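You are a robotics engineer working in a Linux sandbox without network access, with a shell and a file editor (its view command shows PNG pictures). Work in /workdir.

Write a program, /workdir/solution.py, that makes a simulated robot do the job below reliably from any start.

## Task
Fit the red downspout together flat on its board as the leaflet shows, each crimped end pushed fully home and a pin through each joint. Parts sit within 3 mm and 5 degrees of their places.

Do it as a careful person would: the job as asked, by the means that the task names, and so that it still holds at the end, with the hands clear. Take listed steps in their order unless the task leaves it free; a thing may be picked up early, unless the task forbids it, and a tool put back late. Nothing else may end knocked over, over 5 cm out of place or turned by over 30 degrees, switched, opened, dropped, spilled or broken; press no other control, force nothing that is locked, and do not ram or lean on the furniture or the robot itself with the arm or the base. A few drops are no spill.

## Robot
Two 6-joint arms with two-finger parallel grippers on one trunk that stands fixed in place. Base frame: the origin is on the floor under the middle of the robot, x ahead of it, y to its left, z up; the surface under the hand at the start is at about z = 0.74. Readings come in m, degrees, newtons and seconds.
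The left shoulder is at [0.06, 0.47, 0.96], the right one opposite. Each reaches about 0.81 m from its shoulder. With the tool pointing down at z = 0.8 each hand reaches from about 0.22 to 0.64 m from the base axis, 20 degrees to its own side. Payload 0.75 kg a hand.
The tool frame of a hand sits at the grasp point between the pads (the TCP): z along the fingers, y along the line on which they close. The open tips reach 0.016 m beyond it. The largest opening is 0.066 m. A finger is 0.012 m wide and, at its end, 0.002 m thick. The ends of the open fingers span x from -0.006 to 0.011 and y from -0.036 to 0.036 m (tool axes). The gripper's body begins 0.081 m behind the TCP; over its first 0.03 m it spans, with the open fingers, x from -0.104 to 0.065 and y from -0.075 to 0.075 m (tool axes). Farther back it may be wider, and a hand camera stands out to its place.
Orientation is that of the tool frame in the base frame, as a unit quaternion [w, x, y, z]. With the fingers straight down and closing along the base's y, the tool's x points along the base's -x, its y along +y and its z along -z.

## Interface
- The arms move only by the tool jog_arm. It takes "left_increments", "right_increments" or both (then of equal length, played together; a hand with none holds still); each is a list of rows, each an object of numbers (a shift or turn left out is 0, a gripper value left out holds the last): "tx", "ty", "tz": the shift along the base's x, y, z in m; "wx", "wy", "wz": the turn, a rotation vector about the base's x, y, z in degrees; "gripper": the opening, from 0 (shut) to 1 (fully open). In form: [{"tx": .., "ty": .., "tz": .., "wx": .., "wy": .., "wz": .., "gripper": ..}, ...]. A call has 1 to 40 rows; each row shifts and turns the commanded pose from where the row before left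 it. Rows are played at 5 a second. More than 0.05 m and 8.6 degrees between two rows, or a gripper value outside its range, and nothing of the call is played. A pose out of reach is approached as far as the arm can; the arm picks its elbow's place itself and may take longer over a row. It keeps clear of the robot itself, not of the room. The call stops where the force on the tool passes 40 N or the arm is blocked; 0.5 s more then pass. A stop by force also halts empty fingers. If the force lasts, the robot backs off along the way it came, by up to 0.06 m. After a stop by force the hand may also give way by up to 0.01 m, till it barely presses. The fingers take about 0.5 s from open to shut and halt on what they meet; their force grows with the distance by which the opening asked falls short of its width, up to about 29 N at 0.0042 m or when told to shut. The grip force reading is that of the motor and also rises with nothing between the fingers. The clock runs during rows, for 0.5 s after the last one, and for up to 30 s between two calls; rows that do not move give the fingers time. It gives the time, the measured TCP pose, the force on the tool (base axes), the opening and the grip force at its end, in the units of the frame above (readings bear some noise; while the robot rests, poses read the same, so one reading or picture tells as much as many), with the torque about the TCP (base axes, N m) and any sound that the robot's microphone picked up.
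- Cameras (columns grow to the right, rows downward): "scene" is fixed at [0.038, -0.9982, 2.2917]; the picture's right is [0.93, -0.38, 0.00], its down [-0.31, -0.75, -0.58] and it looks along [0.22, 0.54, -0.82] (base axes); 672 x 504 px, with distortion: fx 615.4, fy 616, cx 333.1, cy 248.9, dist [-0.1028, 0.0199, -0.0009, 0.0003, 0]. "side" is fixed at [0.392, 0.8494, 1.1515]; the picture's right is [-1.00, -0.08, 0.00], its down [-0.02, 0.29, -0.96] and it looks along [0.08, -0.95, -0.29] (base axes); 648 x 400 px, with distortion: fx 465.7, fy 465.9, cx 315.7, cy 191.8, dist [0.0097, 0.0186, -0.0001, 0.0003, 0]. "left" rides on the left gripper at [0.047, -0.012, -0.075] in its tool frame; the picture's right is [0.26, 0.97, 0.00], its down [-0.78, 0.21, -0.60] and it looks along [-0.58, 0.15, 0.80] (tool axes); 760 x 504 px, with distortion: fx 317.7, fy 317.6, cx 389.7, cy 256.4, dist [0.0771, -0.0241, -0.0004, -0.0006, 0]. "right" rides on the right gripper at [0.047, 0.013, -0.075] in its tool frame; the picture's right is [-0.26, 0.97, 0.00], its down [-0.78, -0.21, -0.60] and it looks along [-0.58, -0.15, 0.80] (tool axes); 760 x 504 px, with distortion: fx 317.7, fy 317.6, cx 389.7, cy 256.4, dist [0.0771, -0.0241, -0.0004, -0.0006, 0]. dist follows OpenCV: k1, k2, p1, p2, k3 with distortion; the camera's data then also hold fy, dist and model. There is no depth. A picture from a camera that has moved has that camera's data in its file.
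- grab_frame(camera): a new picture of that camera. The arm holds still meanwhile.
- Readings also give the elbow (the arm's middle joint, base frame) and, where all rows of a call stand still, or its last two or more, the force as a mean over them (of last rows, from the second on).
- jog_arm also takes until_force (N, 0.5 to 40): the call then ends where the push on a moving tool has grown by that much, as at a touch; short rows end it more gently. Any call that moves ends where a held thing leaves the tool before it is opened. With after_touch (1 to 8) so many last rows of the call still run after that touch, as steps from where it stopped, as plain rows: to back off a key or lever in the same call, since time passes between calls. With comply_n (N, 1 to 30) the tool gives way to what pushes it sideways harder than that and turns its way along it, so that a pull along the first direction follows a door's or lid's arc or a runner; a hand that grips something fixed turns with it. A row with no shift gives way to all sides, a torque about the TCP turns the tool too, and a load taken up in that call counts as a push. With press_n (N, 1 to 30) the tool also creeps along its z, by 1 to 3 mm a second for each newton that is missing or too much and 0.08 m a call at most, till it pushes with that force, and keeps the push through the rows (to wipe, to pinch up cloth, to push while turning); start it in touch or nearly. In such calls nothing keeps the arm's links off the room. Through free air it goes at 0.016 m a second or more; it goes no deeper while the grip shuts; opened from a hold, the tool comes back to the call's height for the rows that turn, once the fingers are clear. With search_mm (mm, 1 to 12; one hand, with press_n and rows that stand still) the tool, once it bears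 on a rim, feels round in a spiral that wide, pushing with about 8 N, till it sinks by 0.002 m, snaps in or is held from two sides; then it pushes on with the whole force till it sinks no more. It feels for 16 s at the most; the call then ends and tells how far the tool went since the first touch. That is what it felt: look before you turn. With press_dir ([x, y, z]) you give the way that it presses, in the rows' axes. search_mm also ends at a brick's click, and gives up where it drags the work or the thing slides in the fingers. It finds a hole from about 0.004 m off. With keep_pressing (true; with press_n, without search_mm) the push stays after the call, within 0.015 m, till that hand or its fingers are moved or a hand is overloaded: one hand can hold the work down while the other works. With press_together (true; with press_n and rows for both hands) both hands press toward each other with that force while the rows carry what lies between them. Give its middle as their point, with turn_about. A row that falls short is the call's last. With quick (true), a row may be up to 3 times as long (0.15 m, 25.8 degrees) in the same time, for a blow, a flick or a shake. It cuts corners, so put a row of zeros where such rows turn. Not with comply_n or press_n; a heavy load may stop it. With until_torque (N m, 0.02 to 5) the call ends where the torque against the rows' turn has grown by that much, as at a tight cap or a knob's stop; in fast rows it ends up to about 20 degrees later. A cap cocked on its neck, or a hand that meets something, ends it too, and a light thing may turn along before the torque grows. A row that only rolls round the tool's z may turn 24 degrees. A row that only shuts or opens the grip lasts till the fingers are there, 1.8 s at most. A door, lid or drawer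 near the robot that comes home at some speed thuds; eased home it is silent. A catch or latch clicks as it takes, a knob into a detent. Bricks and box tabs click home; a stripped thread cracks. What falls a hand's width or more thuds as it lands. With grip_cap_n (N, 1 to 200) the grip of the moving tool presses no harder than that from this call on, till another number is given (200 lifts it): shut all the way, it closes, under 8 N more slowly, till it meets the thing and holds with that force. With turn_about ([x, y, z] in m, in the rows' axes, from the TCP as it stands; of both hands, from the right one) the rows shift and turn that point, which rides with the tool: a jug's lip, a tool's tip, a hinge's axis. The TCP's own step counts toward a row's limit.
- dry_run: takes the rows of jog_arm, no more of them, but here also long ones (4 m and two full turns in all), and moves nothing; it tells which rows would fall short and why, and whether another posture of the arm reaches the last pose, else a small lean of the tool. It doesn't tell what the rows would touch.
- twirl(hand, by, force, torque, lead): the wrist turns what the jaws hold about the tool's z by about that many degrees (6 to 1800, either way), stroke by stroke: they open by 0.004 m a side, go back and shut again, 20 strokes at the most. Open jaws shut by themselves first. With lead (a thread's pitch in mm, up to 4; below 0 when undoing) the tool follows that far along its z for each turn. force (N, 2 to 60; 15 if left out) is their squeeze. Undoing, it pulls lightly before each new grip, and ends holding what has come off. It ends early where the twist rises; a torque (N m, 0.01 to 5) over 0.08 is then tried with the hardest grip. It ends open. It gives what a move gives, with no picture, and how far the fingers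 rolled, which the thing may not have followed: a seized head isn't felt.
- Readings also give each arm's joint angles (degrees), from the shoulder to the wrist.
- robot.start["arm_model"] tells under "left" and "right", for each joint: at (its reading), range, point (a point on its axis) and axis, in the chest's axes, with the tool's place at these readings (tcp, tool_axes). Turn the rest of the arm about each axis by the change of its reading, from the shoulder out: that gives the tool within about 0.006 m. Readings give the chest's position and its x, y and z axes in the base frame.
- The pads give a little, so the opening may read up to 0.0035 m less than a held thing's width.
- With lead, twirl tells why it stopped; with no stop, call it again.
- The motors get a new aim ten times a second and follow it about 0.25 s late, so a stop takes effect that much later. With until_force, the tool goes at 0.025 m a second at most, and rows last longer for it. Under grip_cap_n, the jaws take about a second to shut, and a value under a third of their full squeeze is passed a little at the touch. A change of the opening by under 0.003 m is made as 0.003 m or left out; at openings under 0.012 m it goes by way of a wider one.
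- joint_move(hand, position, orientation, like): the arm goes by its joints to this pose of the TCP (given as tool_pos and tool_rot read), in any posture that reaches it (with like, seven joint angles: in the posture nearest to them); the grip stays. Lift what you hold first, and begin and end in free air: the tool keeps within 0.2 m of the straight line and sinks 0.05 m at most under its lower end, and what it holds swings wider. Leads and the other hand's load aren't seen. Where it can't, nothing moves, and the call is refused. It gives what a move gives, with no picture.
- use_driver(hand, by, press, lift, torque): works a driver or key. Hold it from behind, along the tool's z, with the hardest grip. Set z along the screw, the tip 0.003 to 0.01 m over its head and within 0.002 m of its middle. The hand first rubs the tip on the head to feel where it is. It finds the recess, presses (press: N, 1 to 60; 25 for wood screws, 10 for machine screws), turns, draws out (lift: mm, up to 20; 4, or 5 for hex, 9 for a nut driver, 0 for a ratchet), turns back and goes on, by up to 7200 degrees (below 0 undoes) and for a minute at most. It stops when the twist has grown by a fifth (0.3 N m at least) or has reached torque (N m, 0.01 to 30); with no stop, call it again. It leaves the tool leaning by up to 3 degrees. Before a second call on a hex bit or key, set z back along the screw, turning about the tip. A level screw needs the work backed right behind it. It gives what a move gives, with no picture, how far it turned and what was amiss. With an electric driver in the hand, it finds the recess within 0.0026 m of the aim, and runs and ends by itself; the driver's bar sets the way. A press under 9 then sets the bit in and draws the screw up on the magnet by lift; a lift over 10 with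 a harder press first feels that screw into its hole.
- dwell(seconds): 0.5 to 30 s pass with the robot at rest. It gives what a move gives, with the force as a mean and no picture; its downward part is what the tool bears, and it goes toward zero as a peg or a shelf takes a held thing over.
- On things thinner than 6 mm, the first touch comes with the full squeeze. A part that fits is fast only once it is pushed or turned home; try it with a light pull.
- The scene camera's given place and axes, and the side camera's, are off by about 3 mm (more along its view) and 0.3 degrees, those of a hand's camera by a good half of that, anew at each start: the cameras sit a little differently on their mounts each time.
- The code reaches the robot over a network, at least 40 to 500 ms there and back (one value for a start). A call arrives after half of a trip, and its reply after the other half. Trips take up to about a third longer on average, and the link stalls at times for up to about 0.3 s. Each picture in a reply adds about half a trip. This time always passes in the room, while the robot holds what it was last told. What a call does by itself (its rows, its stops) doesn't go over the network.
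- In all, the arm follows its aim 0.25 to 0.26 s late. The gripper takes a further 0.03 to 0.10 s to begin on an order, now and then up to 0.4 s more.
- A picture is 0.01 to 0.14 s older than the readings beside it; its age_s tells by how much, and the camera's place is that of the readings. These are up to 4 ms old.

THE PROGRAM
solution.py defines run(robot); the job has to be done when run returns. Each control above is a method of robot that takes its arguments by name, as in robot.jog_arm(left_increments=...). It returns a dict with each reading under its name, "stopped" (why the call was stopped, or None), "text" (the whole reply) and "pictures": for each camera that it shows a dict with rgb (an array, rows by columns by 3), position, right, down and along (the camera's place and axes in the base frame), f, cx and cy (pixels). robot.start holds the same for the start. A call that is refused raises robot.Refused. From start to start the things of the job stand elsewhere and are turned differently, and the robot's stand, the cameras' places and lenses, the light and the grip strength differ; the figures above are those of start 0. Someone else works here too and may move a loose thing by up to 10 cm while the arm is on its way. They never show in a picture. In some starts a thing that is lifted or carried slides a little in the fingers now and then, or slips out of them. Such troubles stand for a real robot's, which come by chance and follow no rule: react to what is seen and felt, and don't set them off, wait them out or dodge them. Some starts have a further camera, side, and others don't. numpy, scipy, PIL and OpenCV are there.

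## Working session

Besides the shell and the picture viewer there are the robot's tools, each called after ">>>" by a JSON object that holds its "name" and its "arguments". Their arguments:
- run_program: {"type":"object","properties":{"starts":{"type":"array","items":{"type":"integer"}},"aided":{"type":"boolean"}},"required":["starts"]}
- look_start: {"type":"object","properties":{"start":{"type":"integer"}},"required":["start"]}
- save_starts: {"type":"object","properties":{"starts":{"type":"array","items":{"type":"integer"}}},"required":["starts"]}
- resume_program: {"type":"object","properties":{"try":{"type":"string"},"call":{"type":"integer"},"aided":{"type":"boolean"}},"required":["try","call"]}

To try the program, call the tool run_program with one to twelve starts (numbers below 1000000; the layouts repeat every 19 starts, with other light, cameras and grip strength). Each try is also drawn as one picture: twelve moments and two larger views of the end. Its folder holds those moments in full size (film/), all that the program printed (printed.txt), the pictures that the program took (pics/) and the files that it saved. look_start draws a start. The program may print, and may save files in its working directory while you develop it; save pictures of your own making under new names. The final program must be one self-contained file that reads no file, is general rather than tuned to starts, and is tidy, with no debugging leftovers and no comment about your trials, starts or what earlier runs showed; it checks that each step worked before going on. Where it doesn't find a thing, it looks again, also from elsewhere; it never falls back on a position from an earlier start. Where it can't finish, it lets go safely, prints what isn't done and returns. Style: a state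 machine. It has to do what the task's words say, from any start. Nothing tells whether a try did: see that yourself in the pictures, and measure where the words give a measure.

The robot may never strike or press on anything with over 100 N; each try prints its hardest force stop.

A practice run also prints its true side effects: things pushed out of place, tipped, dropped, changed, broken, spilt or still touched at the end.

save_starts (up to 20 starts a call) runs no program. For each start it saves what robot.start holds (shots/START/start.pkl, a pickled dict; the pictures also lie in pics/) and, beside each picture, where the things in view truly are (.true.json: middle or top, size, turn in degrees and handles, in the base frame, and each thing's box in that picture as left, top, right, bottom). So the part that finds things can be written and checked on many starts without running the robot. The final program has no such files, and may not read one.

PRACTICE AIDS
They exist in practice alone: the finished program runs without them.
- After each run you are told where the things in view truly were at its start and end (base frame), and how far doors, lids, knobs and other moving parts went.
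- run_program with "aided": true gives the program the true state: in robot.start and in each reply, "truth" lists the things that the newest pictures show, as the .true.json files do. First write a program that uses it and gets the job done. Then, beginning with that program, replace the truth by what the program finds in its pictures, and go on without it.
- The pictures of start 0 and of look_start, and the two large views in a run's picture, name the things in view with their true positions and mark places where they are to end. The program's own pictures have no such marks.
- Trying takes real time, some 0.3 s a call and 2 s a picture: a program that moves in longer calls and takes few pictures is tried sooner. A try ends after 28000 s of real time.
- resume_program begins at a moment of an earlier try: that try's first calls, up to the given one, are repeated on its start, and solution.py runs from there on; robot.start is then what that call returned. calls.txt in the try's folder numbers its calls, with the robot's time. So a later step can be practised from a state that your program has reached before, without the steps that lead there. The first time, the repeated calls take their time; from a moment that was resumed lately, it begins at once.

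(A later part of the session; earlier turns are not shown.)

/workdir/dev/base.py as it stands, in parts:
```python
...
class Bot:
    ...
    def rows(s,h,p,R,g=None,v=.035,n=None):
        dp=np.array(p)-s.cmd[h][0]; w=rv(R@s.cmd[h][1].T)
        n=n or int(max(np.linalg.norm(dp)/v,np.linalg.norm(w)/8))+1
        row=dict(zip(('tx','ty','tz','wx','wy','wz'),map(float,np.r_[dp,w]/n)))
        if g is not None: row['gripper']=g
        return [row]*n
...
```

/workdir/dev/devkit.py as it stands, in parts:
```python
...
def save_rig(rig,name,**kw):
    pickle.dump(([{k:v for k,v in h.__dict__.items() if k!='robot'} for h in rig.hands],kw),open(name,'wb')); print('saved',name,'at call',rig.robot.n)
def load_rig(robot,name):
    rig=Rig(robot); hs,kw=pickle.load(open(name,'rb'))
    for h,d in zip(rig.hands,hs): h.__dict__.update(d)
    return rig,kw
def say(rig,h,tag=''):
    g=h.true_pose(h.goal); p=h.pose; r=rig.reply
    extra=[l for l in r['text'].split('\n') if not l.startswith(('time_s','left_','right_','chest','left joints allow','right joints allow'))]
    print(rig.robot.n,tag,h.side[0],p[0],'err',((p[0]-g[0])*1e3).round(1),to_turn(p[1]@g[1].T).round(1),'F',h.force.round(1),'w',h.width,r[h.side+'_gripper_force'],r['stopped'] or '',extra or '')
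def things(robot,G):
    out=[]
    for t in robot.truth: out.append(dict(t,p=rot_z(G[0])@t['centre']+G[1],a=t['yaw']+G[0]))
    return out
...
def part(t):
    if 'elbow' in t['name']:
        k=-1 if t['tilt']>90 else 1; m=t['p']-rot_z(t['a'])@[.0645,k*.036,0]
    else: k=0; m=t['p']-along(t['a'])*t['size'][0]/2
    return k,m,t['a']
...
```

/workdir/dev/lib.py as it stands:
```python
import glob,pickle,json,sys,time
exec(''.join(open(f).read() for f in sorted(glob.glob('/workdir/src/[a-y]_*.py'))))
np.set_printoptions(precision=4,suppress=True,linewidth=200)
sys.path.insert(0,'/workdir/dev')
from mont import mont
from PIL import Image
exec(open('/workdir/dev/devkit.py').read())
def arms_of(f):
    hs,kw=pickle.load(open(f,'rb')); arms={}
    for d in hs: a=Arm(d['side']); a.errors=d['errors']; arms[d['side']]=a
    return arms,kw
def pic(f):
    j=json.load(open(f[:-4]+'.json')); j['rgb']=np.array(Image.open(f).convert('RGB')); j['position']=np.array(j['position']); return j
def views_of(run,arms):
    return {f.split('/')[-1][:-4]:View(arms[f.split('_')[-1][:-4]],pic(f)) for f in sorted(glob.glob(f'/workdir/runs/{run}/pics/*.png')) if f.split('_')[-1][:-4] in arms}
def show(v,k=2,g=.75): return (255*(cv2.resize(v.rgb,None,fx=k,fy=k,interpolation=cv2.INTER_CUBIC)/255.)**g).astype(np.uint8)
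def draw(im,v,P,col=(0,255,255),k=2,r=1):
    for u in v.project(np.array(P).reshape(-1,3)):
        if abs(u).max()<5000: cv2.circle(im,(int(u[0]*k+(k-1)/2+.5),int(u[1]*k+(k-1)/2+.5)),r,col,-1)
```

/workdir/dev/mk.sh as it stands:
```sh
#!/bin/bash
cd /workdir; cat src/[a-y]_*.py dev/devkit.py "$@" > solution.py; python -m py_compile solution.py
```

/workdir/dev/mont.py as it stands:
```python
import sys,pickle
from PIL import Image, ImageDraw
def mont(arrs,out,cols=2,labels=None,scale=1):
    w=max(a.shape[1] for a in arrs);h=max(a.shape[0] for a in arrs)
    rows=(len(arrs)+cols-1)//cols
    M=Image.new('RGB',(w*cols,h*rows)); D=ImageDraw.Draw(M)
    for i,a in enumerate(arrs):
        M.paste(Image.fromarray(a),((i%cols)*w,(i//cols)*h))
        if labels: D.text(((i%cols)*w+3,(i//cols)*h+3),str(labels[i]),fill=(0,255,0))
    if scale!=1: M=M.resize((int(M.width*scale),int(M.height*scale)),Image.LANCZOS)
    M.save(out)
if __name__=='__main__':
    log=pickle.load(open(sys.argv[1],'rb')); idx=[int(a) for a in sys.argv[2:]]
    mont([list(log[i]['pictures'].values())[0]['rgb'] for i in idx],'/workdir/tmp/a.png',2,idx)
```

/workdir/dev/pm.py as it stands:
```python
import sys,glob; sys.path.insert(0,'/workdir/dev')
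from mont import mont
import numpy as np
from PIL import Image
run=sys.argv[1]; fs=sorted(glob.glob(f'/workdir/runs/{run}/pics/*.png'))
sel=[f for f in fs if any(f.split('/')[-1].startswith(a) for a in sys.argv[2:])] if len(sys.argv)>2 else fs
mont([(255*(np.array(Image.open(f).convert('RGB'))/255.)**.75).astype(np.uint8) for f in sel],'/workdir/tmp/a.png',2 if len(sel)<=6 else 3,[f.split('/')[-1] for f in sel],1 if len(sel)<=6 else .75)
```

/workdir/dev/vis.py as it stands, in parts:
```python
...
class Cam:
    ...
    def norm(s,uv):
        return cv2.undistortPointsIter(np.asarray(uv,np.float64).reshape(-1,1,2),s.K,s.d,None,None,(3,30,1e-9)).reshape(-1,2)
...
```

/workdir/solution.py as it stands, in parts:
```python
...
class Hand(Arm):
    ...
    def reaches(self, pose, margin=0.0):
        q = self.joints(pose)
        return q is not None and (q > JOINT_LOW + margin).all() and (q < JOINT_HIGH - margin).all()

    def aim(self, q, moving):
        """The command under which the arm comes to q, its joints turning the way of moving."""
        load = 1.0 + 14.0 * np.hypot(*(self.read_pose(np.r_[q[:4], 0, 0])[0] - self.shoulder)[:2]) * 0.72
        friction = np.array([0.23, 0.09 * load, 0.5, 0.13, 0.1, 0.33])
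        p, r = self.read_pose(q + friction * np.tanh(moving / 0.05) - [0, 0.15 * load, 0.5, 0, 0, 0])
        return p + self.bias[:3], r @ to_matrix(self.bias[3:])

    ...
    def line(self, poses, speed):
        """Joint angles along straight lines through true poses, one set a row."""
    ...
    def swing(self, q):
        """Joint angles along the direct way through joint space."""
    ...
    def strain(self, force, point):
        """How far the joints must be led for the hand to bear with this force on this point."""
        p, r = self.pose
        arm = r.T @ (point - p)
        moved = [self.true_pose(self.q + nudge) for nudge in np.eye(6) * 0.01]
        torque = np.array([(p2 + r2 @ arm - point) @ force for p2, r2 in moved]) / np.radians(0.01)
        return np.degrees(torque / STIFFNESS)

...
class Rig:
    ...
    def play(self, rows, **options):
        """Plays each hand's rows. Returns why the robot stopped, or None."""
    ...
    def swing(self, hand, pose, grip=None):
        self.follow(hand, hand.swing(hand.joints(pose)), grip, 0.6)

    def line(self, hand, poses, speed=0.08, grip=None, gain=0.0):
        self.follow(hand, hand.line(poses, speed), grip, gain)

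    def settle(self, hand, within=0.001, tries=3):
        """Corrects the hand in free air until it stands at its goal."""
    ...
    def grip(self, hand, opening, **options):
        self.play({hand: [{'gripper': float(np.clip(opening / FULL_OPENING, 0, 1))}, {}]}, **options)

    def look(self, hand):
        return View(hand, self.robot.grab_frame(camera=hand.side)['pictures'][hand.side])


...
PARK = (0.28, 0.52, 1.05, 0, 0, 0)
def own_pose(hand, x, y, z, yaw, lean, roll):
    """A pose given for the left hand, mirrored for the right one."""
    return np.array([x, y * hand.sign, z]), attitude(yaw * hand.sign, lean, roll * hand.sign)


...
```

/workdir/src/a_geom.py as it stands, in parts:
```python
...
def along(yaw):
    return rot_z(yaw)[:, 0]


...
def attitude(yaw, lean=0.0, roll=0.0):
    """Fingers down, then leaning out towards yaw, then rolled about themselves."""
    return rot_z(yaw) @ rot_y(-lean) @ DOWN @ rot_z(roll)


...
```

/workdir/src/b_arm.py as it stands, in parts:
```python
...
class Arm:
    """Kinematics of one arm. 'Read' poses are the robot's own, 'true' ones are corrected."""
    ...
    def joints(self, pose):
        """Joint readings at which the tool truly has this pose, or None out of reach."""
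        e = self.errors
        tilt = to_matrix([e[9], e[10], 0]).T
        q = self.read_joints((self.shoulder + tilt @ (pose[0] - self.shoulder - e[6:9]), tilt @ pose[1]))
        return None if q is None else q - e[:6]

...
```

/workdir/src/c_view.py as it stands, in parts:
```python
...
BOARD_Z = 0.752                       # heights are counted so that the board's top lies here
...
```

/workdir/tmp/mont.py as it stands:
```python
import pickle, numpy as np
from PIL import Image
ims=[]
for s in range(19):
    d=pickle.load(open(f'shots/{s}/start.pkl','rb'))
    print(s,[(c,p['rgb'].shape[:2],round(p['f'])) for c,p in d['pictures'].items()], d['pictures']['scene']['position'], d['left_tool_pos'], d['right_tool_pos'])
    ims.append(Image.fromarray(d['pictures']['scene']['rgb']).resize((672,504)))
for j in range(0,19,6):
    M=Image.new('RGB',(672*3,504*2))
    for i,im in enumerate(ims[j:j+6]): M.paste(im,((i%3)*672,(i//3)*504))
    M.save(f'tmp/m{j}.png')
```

```bash
cd /workdir; cat > dev/x5.py <<'E'
def main(robot):
    rig,kw=load_rig(robot,'/workdir/runs/013_start0/rig.pkl'); robot.truth=kw['truth']; G=kw['G']; T=things(robot,G)
    L=part([t for t in T if 'long' in t['name']][0])
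    h=rig.left; r=rig.right; u=along(L[2])
    def tr():
        robot.grab_frame(camera='scene'); print('    ',[(*t['centre'],t['yaw'],t['tilt']) for t in robot.truth if 'long' in t['name'] or ('elbow' in t['name'] and abs(t['centre'][1])<.2)])
    r.goal=r.q; r.command=r.aim(r.q,np.zeros(6))
    q0={x:x.q.copy() for x in rig.hands}; s={h:h.strain(u,L[1]),r:r.strain(-u,L[1])}
    rig.play({x:x.rows([q0[x]+s[x]*t for t in np.linspace(0,4,8)[1:]],None,False) for x in rig.hands}); say(rig,h); say(rig,r); tr()
    q1={x:x.q.copy() for x in rig.hands}
    rig.play({x:x.rows([q1[x]+s[x]*t for t in np.linspace(4,0,8)[1:]],None) for x in rig.hands}); say(rig,h); say(rig,r); tr()
    rig.grip(h,.066); p,R=h.pose; rig.line(h,[(p+[0,0,.07],R)],.04); rig.grip(r,.066); p,R=r.pose; rig.line(r,[(p+[0,0,.07],R)],.04); rig.swing(r,own_pose(r,*PARK)); tr()
    save_rig(rig,'rig.pkl',G=G,truth=robot.truth)
    L=part([t for t in things(robot,G) if 'long' in t['name']][0]); hole=L[1]+u*.015+[0,0,.04]
    for yaw,lean,back,z in((-40,45,.11,.06),(-40,55,.08,.09),(-35,62,.07,.075),(-38,70,.06,.1)):
        R=attitude(yaw,lean); cam=hole-along(yaw)*back+[0,0,z]; p=cam-R@h.mount[0]
        if h.reaches((p,R)): rig.swing(h,(p,R)); say(rig,h); rig.look(h)
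        else: print('no')
E
dev/mk.sh dev/x5.py
```

```text
(no output)
```

>>> {"name": "resume_program", "arguments": {"try": "013_start0", "call": 77, "aided": true}}

```text
start 0: the program ran to its end; ended at 200 s after 18 calls; force stops 0; side effects: none; picture: runs/015_start0/film.png
truly, at the start (base frame, m): red elbow middle [0.363, 0.259, 0.792], turned -176.0 degrees; short red pipe middle [0.508, -0.043, 0.792], turned -88.0 degrees; red elbow middle [0.584, 0.293, 0.792], turned -15.0 degrees; long red pipe middle [0.635, -0.089, 0.792], turned -90.0 degrees; red elbow middle [0.599, -0.41, 0.792], turned -90.0 degrees; medium red pipe middle [0.382, -0.459, 0.792], turned -14.0 degrees; sheet pin middle [0.55, 0.173, 0.758], turned 60.0 degrees; sheet pin middle [0.582, -0.093, 0.758], turned -135.0 degrees; sheet pin middle [0.566, -0.21, 0.758], turned 57.0 degrees; sheet pin middle [0.583, -0.004, 0.758], turned -89.0 degrees; sheet pin middle [0.47, 0.039, 0.758], turned 66.0 degrees; downspout kit board middle [0.5, -0.05, 0.755], turned -90.0 degrees
truly, at the end (base frame, m): red elbow middle [0.363, 0.259, 0.792], turned -176.0 degrees; short red pipe middle [0.508, -0.043, 0.792], turned -88.0 degrees; red elbow middle [0.607, 0.052, 0.792], turned -14.0 degrees; long red pipe middle [0.632, -0.088, 0.792], turned -90.0 degrees; red elbow middle [0.599, -0.41, 0.792], turned -90.0 degrees; medium red pipe middle [0.382, -0.459, 0.792], turned -14.0 degrees; sheet pin middle [0.574, 0.215, 0.759], turned 60.0 degrees; sheet pin middle [0.577, -0.098, 0.759], turned -135.0 degrees; sheet pin middle [0.562, -0.216, 0.759], turned 57.0 degrees; sheet pin middle [0.583, -0.011, 0.759], turned -89.0 degrees; sheet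 pin middle [0.473, 0.046, 0.759], turned 66.0 degrees; downspout kit board middle [0.5, -0.05, 0.755], turned -90.0 degrees; downspout leaflet middle [0.931, 0.094, 0.873], turned -86.0 degrees; orange crew t-shirt middle [0.833, -0.353, 0.784], its own corners (two of the hem, then the upper outer ends) [[0.927, -0.345, 0.743], [0.823, -0.372, 0.742], [0.914, -0.224, 0.752], [0.902, -0.412, 0.741]], the middle of its top edge [0.723, -0.321, 0.744], 12% lying open
1  l [0.5817 0.0956 0.8102] err [18.9 29.8 -2.3] [ 1.7 -0.   2.5] F [-3.3 10.7 -1. ] w 0.0564 29.0  
1  r [ 0.633  -0.1442  0.8206] err [ 15.3 -32.8  -9.1] [-1.9 -0.1 -2.4] F [ 8.7 -7.2  1.4] w 0.0561 28.9  
     [(0.607, 0.052, 0.792, -14.0, 179), (0.633, -0.086, 0.793, -90.0, 1)]
3  l [0.5819 0.0956 0.81  ] err [ 0.2 -0.  -0.2] [-0.  -0.1 -0.1] F [-2.6  2.8 -0.2] w 0.0564 29.0  
3  r [ 0.6329 -0.1455  0.8205] err [-0.1 -1.3 -0.1] [-0.1 -0.1 -0.1] F [-5.9 -1.6  2.4] w 0.0561 29.0  
     [(0.608, 0.052, 0.792, -14.0, 180), (0.633, -0.088, 0.792, -90.0, 0)]
     [(0.607, 0.052, 0.792, -14.0, 180), (0.632, -0.088, 0.792, -90.0, 0)]
saved rig.pkl at call 10
11  l [0.6221 0.017  0.8733] err [-0.2 -3.5  1.2] [-0.2 -0.1 -0.3] F [ 4.5 -2.9 -1. ] w 0.066 0.0  
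13  l [ 0.6469 -0.0025  0.9172] err [ 0.  -2.3 -0.2] [ 0.2  0.1 -0.1] F [ 5.9 -3.4  1.1] w 0.066 0.1  
15  l [ 0.6546 -0.0023  0.9059] err [-0.   2.3 -7.3] [0.3 0.5 0.4] F [ 1.2 -3.2 -1. ] w 0.066 0.2  
17  l [ 0.6607 -0.011   0.9514] err [-0.4 -0.2  0.9] [-0.3  0.1 -0.2] F [-3.6  1.7 -1.1] w 0.066 0.0
```

```bash
cd /workdir; ls runs/015_start0/pics; python dev/pm.py 015_start0 $(ls runs/015_start0/pics/*left.png | xargs -n1 basename | cut -c1-3)
```

```text
102_scene.json
102_scene.png
104_scene.json
104_scene.png
106_scene.json
106_scene.png
113_scene.json
113_scene.png
115_left.json
115_left.png
117_left.json
117_left.png
119_left.json
119_left.png
121_left.json
121_left.png
```

View /workdir/tmp/a.png

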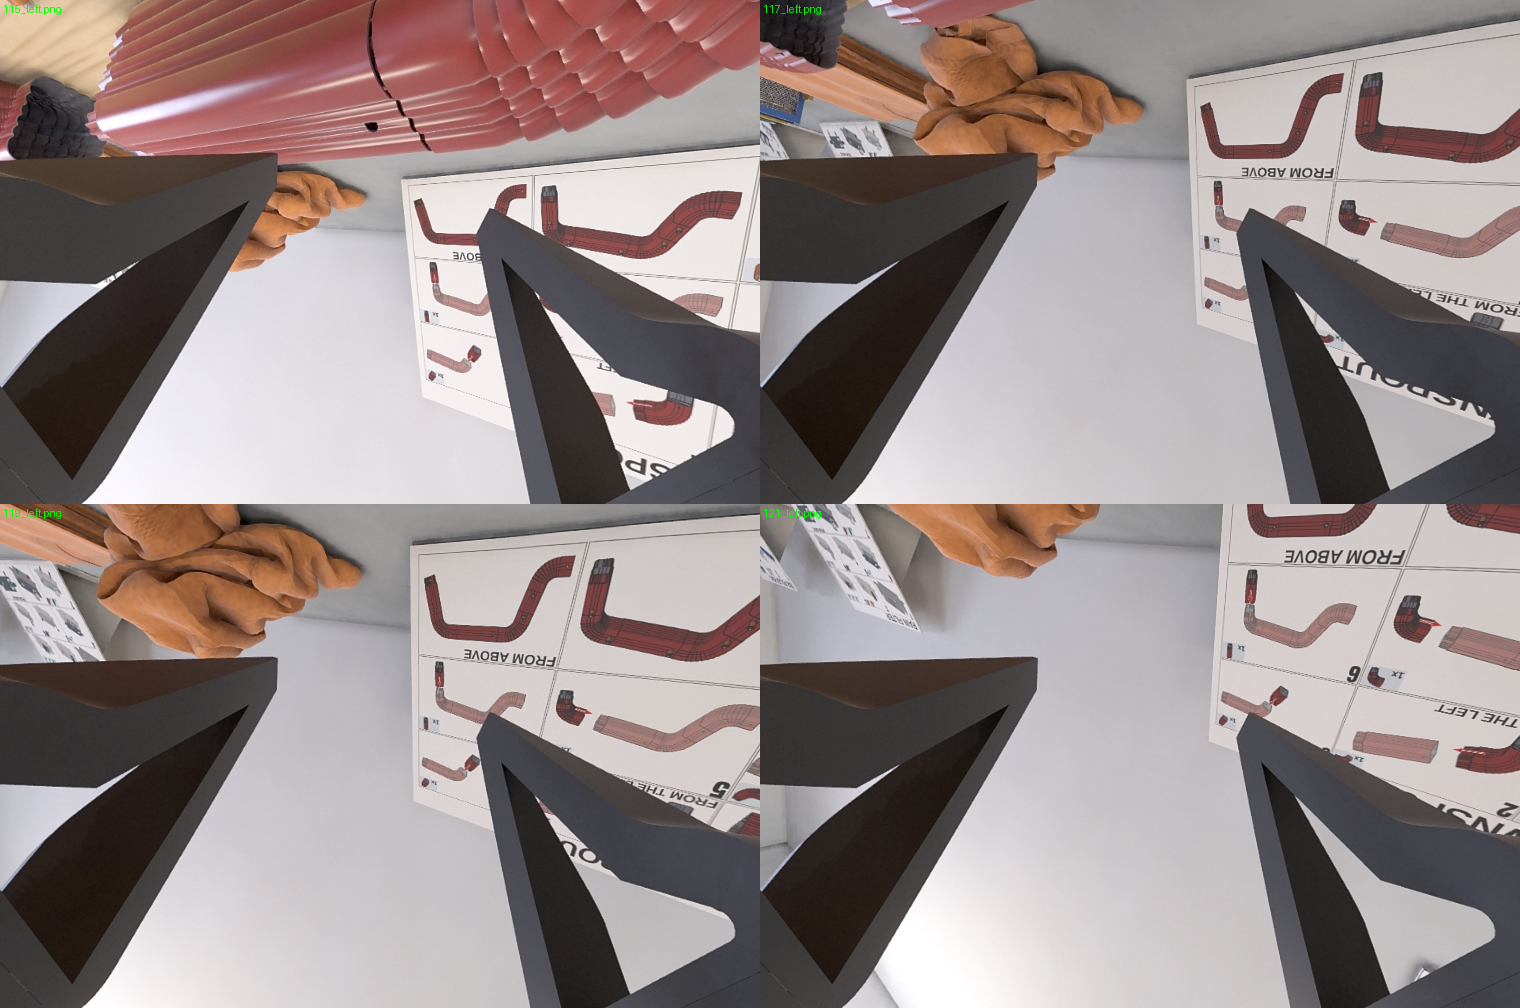

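```bash
cd /workdir; cat > dev/x6.py <<'E'
def main(robot):
    rig,kw=load_rig(robot,'/workdir/runs/015_start0/rig.pkl'); robot.truth=kw['truth']; G=kw['G']; T=things(robot,G)
    L=part([t for t in T if 'long' in t['name']][0]); h=rig.left; u=along(L[2]); hole=L[1]+u*.015+[0,0,.04]
    def near(p): return min([t for t in things(robot,G) if 'pin' in t['name']],key=lambda t:np.linalg.norm(t['p'][:2]-p[:2]))
    def tr(p):
        robot.grab_frame(camera='scene'); t=near(p); print('    pin',t['p'],t['yaw'],t['tilt'],[(*t['centre'],t['yaw'],t['tilt']) for t in robot.truth if 'long' in t['name'] or ('elbow' in t['name'] and abs(t['centre'][1])<.2)]); return t
    def grasp(c,yaw,phi,z=0):
        R=attitude(yaw,phi,180); corners=np.array([R@[x,0,.016] for x in(-.003,.009)]); k=corners[:,2].argmin()
        return np.r_[c[:2],BOARD_Z+z]-along(yaw)*(.005-.005*k)-corners[k],R
    def pick(t,phi):
        a=(t['p'],t['a']+90,phi)
        rig.swing(h,grasp(*a,.12),.45); rig.line(h,[grasp(*a,.02)],gain=.7); rig.settle(h); say(rig,h); rig.look(h)
        rig.line(h,[grasp(*a,.0)],.03); say(rig,h,'down'); rig.grip(h,0); say(rig,h,'grip'); rig.look(h); return h.pose
    t=near(np.array([.473,.046])); pick(t,-12); rig.line(h,[grasp(t['p'],t['a']+90,-12,.12)]); tr(t['p'])
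    c=np.array([.49,.24,0]); rig.swing(h,grasp(c,-140,-12,.12)); rig.line(h,[grasp(c,-140,-12,.01)],gain=.7); rig.line(h,[grasp(c,-140,-12,0)],.03); say(rig,h); tr(c)
    rig.grip(h,.025); tr(c); rig.line(h,[grasp(c,-140,-12,.12)]); t=tr(c); robot.dwell(seconds=3); t=tr(c)
    save_rig(rig,'rig.pkl',G=G,truth=robot.truth)
E
dev/mk.sh dev/x6.py; cat > tmp/t.py <<'E'
import sys; sys.path.insert(0,'/workdir/dev')
from lib import *
a=Arm('left')
print(a.joints((np.array([.473,.046,.768]),attitude(156,-12,180))))
for y in range(-180,180,20): print(y,a.joints((np.array([.49,.24,.768]),attitude(y,-12,180))).round(),a.joints((np.array([.49,.24,.768]),attitude(y,35,180))))
E
python tmp/t.py
```

```text
[-47.3467  54.6888  59.1851   5.7574  55.2193 -26.1813]
-180 [-31.  37.  95.  10.  38. -38.] [-22.8957  69.31    35.8915 -13.5064 107.1638 -23.1376]
-160 [-32.  38.  92.  14.  43. -62.] [-19.5377  62.3618  50.1349 -21.5183  95.4658 -36.2159]
-140 [-33.  40.  88.  15.  49. -83.] [-16.8007  55.4351  64.4631 -28.9769  82.1808 -47.0724]
-120 [ -33.   42.   84.   15.   55. -102.] [-15.0199  48.8818  78.1777 -36.7119  67.9544 -56.2737]
-100 [ -33.   45.   79.   13.   61. -119.] [-14.5941  42.9718  90.7329 -45.572   53.1875 -64.1657]
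-80 [ -32.   47.   75.   10.   67. -136.] [-15.9414  38.0076 101.4784 -56.4997  38.2091 -70.8142]
-60 [ -31.   48.   72.    6.   70. -153.] [-19.3322  34.3362 109.5956 -70.7395  23.3249 -75.6957]
-40 [ -29.   49.   70.    2.   73. -170.] [-24.5529  32.2977 114.1887 -93.2462   8.8018 -73.9609]
-20 [-28.  50.  70.  -2.  73. 173.] [-30.6251  32.1201 114.5924 101.5764   6.1973  69.621 ]
0 [-26.  49.  71.  -6.  71. 156.] [-36.1008  33.8248 110.7413  73.9368  20.5905  76.2452]
20 [-25.  47.  74.  -9.  67. 139.] [-39.8688  37.2167 103.2127  58.8468  35.4273  71.8896]
40 [-24.  45.  78. -12.  62. 122.] [-41.5845  41.9678  92.889   47.4156  50.4105  65.4993]
60 [-23.  43.  83. -14.  56. 105.] [-41.4577  47.7264  80.616   38.2469  65.2408  57.833 ]
80 [-23.  41.  88. -15.  50.  86.] [-39.8969  54.1809  67.0742  30.3686  79.5944  48.894 ]
100 [-24.  39.  92. -14.  44.  66.] [-37.3103  61.0593  52.8182  22.9214  93.0919  38.382 ]
120 [-25.  37.  94. -11.  39.  43.] [-34.0451  68.0449  38.4765  15.0749 105.1583  25.7674]
140 [-27.  36.  96.  -5.  36.  16.] [-30.39    74.2547  25.819    6.0368 114.4266  10.4004]
160 [-29.  36.  96.   3.  36. -11.] [-26.595   75.0673  24.1683  -4.1864 115.5263  -7.2168]
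```

```bash
cd /workdir; ls; ls src dev runs; cat src/a_geom.py src/b_arm.py
```

```text
__pycache__
dev
pics
runs
shots
solution.py
src
start0
tmp
dev:
__pycache__
base.py
devkit.py
fitarm.py
grain.py
kin.py
lg.py
lib.py
map.pkl
map0.pkl
meas.py
mk.sh
mont.py
pm.py
vis.py
x1.py
x2.py
x3.py
x4.py
x5.py
x6.py
x_calib.py
x_servo.py

runs:
002_start2
003_start4
004_start14
004_start9
005_start9
006_start9
008_start0
008_start4
009_start0
010_start0
011_start0
012_start0
013_start0
014_start0
015_start0

src:
a_geom.py
b_arm.py
c_view.py
d_hand.py
import cv2
import numpy as np
from scipy.spatial.transform import Rotation

# ---------------------------------------------------------------- geometry
# Lengths are in metres and angles in degrees. A pose is a pair (position, rotation matrix).

UP = np.array([0.0, 0.0, 1.0])
DOWN = np.diag([-1.0, 1.0, -1.0])


def rot_y(a):
    c, s = np.cos(np.radians(a)), np.sin(np.radians(a))
    return np.array([[c, 0, s], [0, 1, 0], [-s, 0, c]])


def rot_z(a):
    c, s = np.cos(np.radians(a)), np.sin(np.radians(a))
    return np.array([[c, -s, 0], [s, c, 0], [0, 0, 1]])


def to_matrix(turn):
    return Rotation.from_rotvec(np.array(turn, float), degrees=True).as_matrix()


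def to_turn(matrix):
    return Rotation.from_matrix(matrix).as_rotvec(degrees=True)


def wrap(a):
    return (a + 180) % 360 - 180


def heading(v):
    return np.degrees(np.arctan2(v[1], v[0]))


def along(yaw):
    return rot_z(yaw)[:, 0]


def unit(v):
    return np.asarray(v, float) / np.linalg.norm(v)


def attitude(yaw, lean=0.0, roll=0.0):
    """Fingers down, then leaning out towards yaw, then rolled about themselves."""
    return rot_z(yaw) @ rot_y(-lean) @ DOWN @ rot_z(roll)


def blend(a, b, t):
    return a[0] + (b[0] - a[0]) * t, to_matrix(to_turn(b[1] @ a[1].T) * t) @ a[1]


# ---------------------------------------------------------------- the arms

SIDES = {'left': 1, 'right': -1}
UPPER_ARM = np.array([0.0595, 0.0, 0.3])
FOREARM = 0.3
WRIST_TO_TCP = 0.1998
CAMERA_PLACE = np.array([0.04715, -0.01248, -0.07538])     # on the left hand, in tool axes
CAMERA_AXES = np.array([[0.2557, 0.9668, 0.0], [-0.7757, 0.2052, -0.5968], [-0.577, 0.1526, 0.8024]]).T
# Spread of the errors of an arm: joint zeros, base shift, base tilt, camera shift, camera turn.
ERROR_SPREAD = np.array([2.0] * 6 + [0.004, 0.004, 0.01] + [0.25] * 2 + [0.002] * 3 + [0.2] * 3)


class Arm:
    """Kinematics of one arm. 'Read' poses are the robot's own, 'true' ones are corrected."""

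    def __init__(self, side):
        self.side, self.sign = side, SIDES[side]
        self.shoulder = np.array([0.06, 0.47 * self.sign, 0.96])
        mirror = np.diag([1.0, self.sign, 1.0])
        axes = mirror @ CAMERA_AXES @ np.diag([self.sign, 1.0, 1.0])
        self.mount = mirror @ CAMERA_PLACE, Rotation.from_matrix(axes).as_matrix()
        self.errors = np.zeros(len(ERROR_SPREAD))

    def read_pose(self, q):
        r = rot_z(q[0]) @ rot_y(q[1])
        p = self.shoulder + r @ UPPER_ARM
        r = r @ rot_y(q[2])
        p = p + r[:, 2] * FOREARM
        r = r @ rot_z(q[3]) @ rot_y(q[4]) @ rot_z(q[5])
        return p + r[:, 2] * WRIST_TO_TCP, r

    def read_joints(self, pose):
        """Joint angles for a read pose, or None out of reach."""
        w = pose[0] - pose[1][:, 2] * WRIST_TO_TCP - self.shoulder
        d, upper = np.linalg.norm(w), np.linalg.norm(UPPER_ARM)
        if not 0.15 < d < upper + FOREARM - 1e-5:
            return None
        crank = np.degrees(np.arctan2(UPPER_ARM[0], UPPER_ARM[2]))
        q0 = heading(w)
        q1 = np.degrees(np.arccos(w[2] / d) - np.arccos((upper**2 + d * d - FOREARM**2) / (2 * upper * d))) - crank
        q2 = 180 - np.degrees(np.arccos((upper**2 + FOREARM**2 - d * d) / (2 * upper * FOREARM))) + crank
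        m = (rot_z(q0) @ rot_y(q1 + q2)).T @ pose[1]
        q4 = np.degrees(np.arccos(np.clip(m[2, 2], -1, 1)))
        return np.array([q0, q1, q2, heading(m[:, 2]), q4, heading((-m[2, 0], m[2, 1]))])

    def true_pose(self, q, errors=None):
        e = self.errors if errors is None else errors
        p, r = self.read_pose(q + e[:6])
        tilt = to_matrix([e[9], e[10], 0])
        return self.shoulder + e[6:9] + tilt @ (p - self.shoulder), tilt @ r

    def joints(self, pose):
        """Joint readings at which the tool truly has this pose, or None out of reach."""
        e = self.errors
        tilt = to_matrix([e[9], e[10], 0]).T
        q = self.read_joints((self.shoulder + tilt @ (pose[0] - self.shoulder - e[6:9]), tilt @ pose[1]))
        return None if q is None else q - e[:6]

    def camera_pose(self, q, errors=None):
        e = self.errors if errors is None else errors
        p, r = self.true_pose(q, e)
        return p + r @ (self.mount[0] + e[11:14]), r @ to_matrix(e[14:17]) @ self.mount[1]
```

```bash
cd /workdir; cat src/c_view.py
```

```text
# ---------------------------------------------------------------- pictures and calibration

BOARD_Z = 0.752                       # heights are counted so that the board's top lies here
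AREA = np.array([[0.2, -0.64], [0.76, 0.64]])


def grid(area, step, z):
    x, y = np.meshgrid(np.arange(area[0][0], area[1][0], step), np.arange(area[0][1], area[1][1], step), indexing='ij')
    return np.stack([x, y, np.full_like(x, z)], -1)


def blur(image, sigma):
    return cv2.GaussianBlur(image, (0, 0), sigma)


def erode(mask, size):
    return cv2.erode(mask.astype(np.uint8), np.ones((size, size), np.uint8), borderValue=0) > 0


class View:
    """A picture from a hand's camera, with the camera's true pose."""

    def __init__(self, arm, picture):
        self.arm, self.rgb = arm, picture['rgb']
        self.lens = np.array([[picture['f'], 0, picture['cx']], [0, picture.get('fy', picture['f']), picture['cy']], [0, 0, 1]])
        self.dist = np.array(picture.get('dist', np.zeros(5)), float)
        axes = Rotation.from_matrix(np.array([picture[k] for k in ('right', 'down', 'along')]).T).as_matrix()
        r = axes @ arm.mount[1].T
        self.q = arm.read_joints((picture['position'] - r @ arm.mount[0], r))
        self.place, self.axes = arm.camera_pose(self.q)
        smooth = np.log(blur(self.rgb.astype(np.float32), 1.0) + 2)
        self.redness, self.yellowness = smooth[..., 0] - smooth[..., 1], smooth[..., 1] - smooth[..., 2]
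        self.wood = ((self.redness > 0.03) & (self.redness < np.minimum(0.42, 0.95 * self.yellowness))
                     & (self.yellowness > 0.18) & (smooth[..., 1] > np.log(45)))

    def project(self, points):
        """Pixels of points; those behind or far beside the camera land outside the picture."""
        c = (points - self.place) @ self.axes
        depth = np.maximum(c[..., 2], 1e-4)
        x, y = c[..., 0] / depth, c[..., 1] / depth
        r2 = np.minimum(x * x + y * y, 2.6)
        k1, k2, p1, p2, k3 = self.dist
        f = 1 + r2 * (k1 + r2 * (k2 + r2 * k3))
        u = x * f + 2 * p1 * x * y + p2 * (r2 + 2 * x * x)
        v = y * f + 2 * p2 * x * y + p1 * (r2 + 2 * y * y)
        return np.stack([self.lens[0, 0] * u + self.lens[0, 2], self.lens[1, 1] * v + self.lens[1, 2]], -1)

    def sample(self, image, points, outside=0.0):
        uv = np.clip(self.project(points), -1e4, 1e4).astype(np.float32)
        flat = uv.reshape(-1, uv.shape[-2], 2)
        out = cv2.remap(np.asarray(image, np.float32), flat, None, cv2.INTER_LINEAR, borderValue=(outside,) * 4)
        return out.reshape(uv.shape[:-1] + image.shape[2:])

    def grain(self):
        """Marks in the board's wood grain: places, descriptions, rays and how sharply each is fixed."""
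        step = 0.001
        points = grid(AREA, step, BOARD_Z)
        footprint = ((points - self.place)**2).sum(-1) / (self.place[2] - BOARD_Z) / self.lens[0, 0]
        seen = ((self.sample(erode(self.wood, 5), points) > 0.99) & (footprint < 0.003)).astype(np.float32)
        shade = self.sample(np.log(self.rgb.astype(np.float32).sum(2) + 3), points)

        def mean(image, sigma):
            return blur(image * seen, sigma) / (blur(seen, sigma) + 1e-6)

        band = mean(shade, 1) - mean(shade, 6)
        band = np.clip(band / np.sqrt(mean(band * band, 14) + 0.004**2), -2.5, 2.5) * seen
        image = (128 + 50 * band).astype(np.uint8)
        sift = cv2.SIFT_create(contrastThreshold=0.03, edgeThreshold=30)
        found = {k.pt: k for k in sift.detect(image, erode(seen, 9).astype(np.uint8)) if k.size < 20}
        marks = [cv2.KeyPoint(*k.pt, k.size, 0, k.response, k.octave) for k in found.values()]
        if len(marks) < 20:
            return None
        marks, looks = sift.compute(image, marks)
        cell = np.array([k.pt[::-1] for k in marks])
        places = np.c_[AREA[0] + (cell - 0.25) * step, np.full(len(cell), BOARD_Z)]
        gx, gy = np.gradient(blur(band, 1))
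        i, j = cell.round().astype(int).T
        tensor = np.stack([blur(g, 3)[i, j] for g in (gx * gx, gx * gy, gx * gy, gy * gy)], -1).reshape(-1, 2, 2)
        tensor = tensor / np.trace(tensor, axis1=1, axis2=2)[:, None, None] + 0.04 * np.eye(2)
        spread = np.array([0.0002 + 0.00004 * k.size for k in marks]) + 0.1 * footprint[i, j]
        return places, looks, (places - self.place) @ self.axes, tensor / spread[:, None, None]**2


def match_grain(views, reach):
    """Pairs of marks that show the same spot of the board: views, rays and weight of each."""
    grains = [(i, g) for i, g in enumerate(v.grain() for v in views) if g is not None]
    pairs = []
    for n, (i, a) in enumerate(grains):
        for j, b in grains[:n]:
            cost = (a[1]**2).sum(1)[:, None] + (b[1]**2).sum(1) - 2 * a[1] @ b[1].T
            gap = np.hypot(a[0][:, None, 0] - b[0][:, 0], a[0][:, None, 1] - b[0][:, 1])
            cost[gap > max(reach, 0.04)] = 1e9
            rows, best = np.arange(len(cost)), cost.argmin(1)
            two = np.partition(cost, 1, axis=1)
            good = (two[:, 0] < 0.6 * two[:, 1]) & (two[:, 0] < 9e4) & (cost.argmin(0)[best] == rows) & (gap[rows, best] < reach)
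            if good.sum() >= 12:
                pairs.append((i, j, a[2][good], b[2][best[good]], (a[3][good] + b[3][best[good]]) / 4))
    return pairs


def board_hits(view, rays):
    """Where rays meet the board, and how that changes with a shift and turn of the camera."""
    r = rays @ view.axes.T
    d = r * ((BOARD_Z - view.place[2]) / r[:, 2])[:, None]
    g = np.zeros((len(r), 2, 3))
    g[:, 0, 0] = g[:, 1, 1] = 1
    g[:, :, 2] = -r[:, :2] / r[:, 2:]
    return (view.place + d)[:, :2], np.concatenate([g, np.radians(np.cross(d[:, None], g))], 2)


def adjust(arms, views, pairs, scales):
    """Fits the arms' errors so that all views agree on the grain. Returns each view's agreeing marks."""
    size, count = len(ERROR_SPREAD), len(views)
    spread = np.r_[np.tile(ERROR_SPREAD, len(arms)), np.tile([0.0002] * 3 + [0.03] * 3, count)]
    x = np.r_[np.concatenate([a.errors for a in arms]), np.zeros(6 * count)]
    for scale in scales:
        chain = np.zeros((6 * count, len(x)))
        for i, view in enumerate(views):
            first, own = size * arms.index(view.arm), size * len(arms) + 6 * i
            p, r = view.arm.camera_pose(view.q)
            for k, nudge in enumerate(np.diag(ERROR_SPREAD * 0.01)):
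                p2, r2 = view.arm.camera_pose(view.q, view.arm.errors + nudge)
                chain[6 * i:6 * i + 6, first + k] = np.r_[p2 - p, to_turn(r2 @ r.T)] / nudge[k]
            chain[6 * i:6 * i + 6, own:own + 6] = np.eye(6)
            view.place, view.axes = p + x[own:own + 3], to_matrix(x[own + 3:own + 6]) @ r
        normal, pull, agree = np.zeros((6 * count, 6 * count)), np.zeros(6 * count), np.zeros((count, count))
        for i, j, rays_i, rays_j, weight in pairs:
            (a, da), (b, db) = board_hits(views[i], rays_i), board_hits(views[j], rays_j)
            miss = np.einsum('ni,nij,nj->n', a - b, weight, a - b)
            slope = np.concatenate([da, -db], 2)
            weighed = weight @ slope / ((1 + miss / scale**2)**2 * scale**2)[:, None, None]
            at = np.r_[6 * i:6 * i + 6, 6 * j:6 * j + 6]
            normal[np.ix_(at, at)] += np.einsum('nia,nib->ab', weighed, slope)
            pull[at] += np.einsum('nia,ni->a', weighed, b - a)
            agree[i, j] = agree[j, i] = (miss < 4).sum()
        information = chain.T @ normal @ chain + np.diag(spread**-2)
        x += np.linalg.solve(information, chain.T @ pull - x / spread**2)
        for k, arm in enumerate(arms):
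            arm.errors = x[size * k:size * k + size].copy()
    return agree


def calibrate(arms, views):
    adjust(arms, views, match_grain(views, 0.12), np.geomspace(100, 2, 30))
    return adjust(arms, views, match_grain(views, 0.004), [4, 3] + [2] * 6)
```

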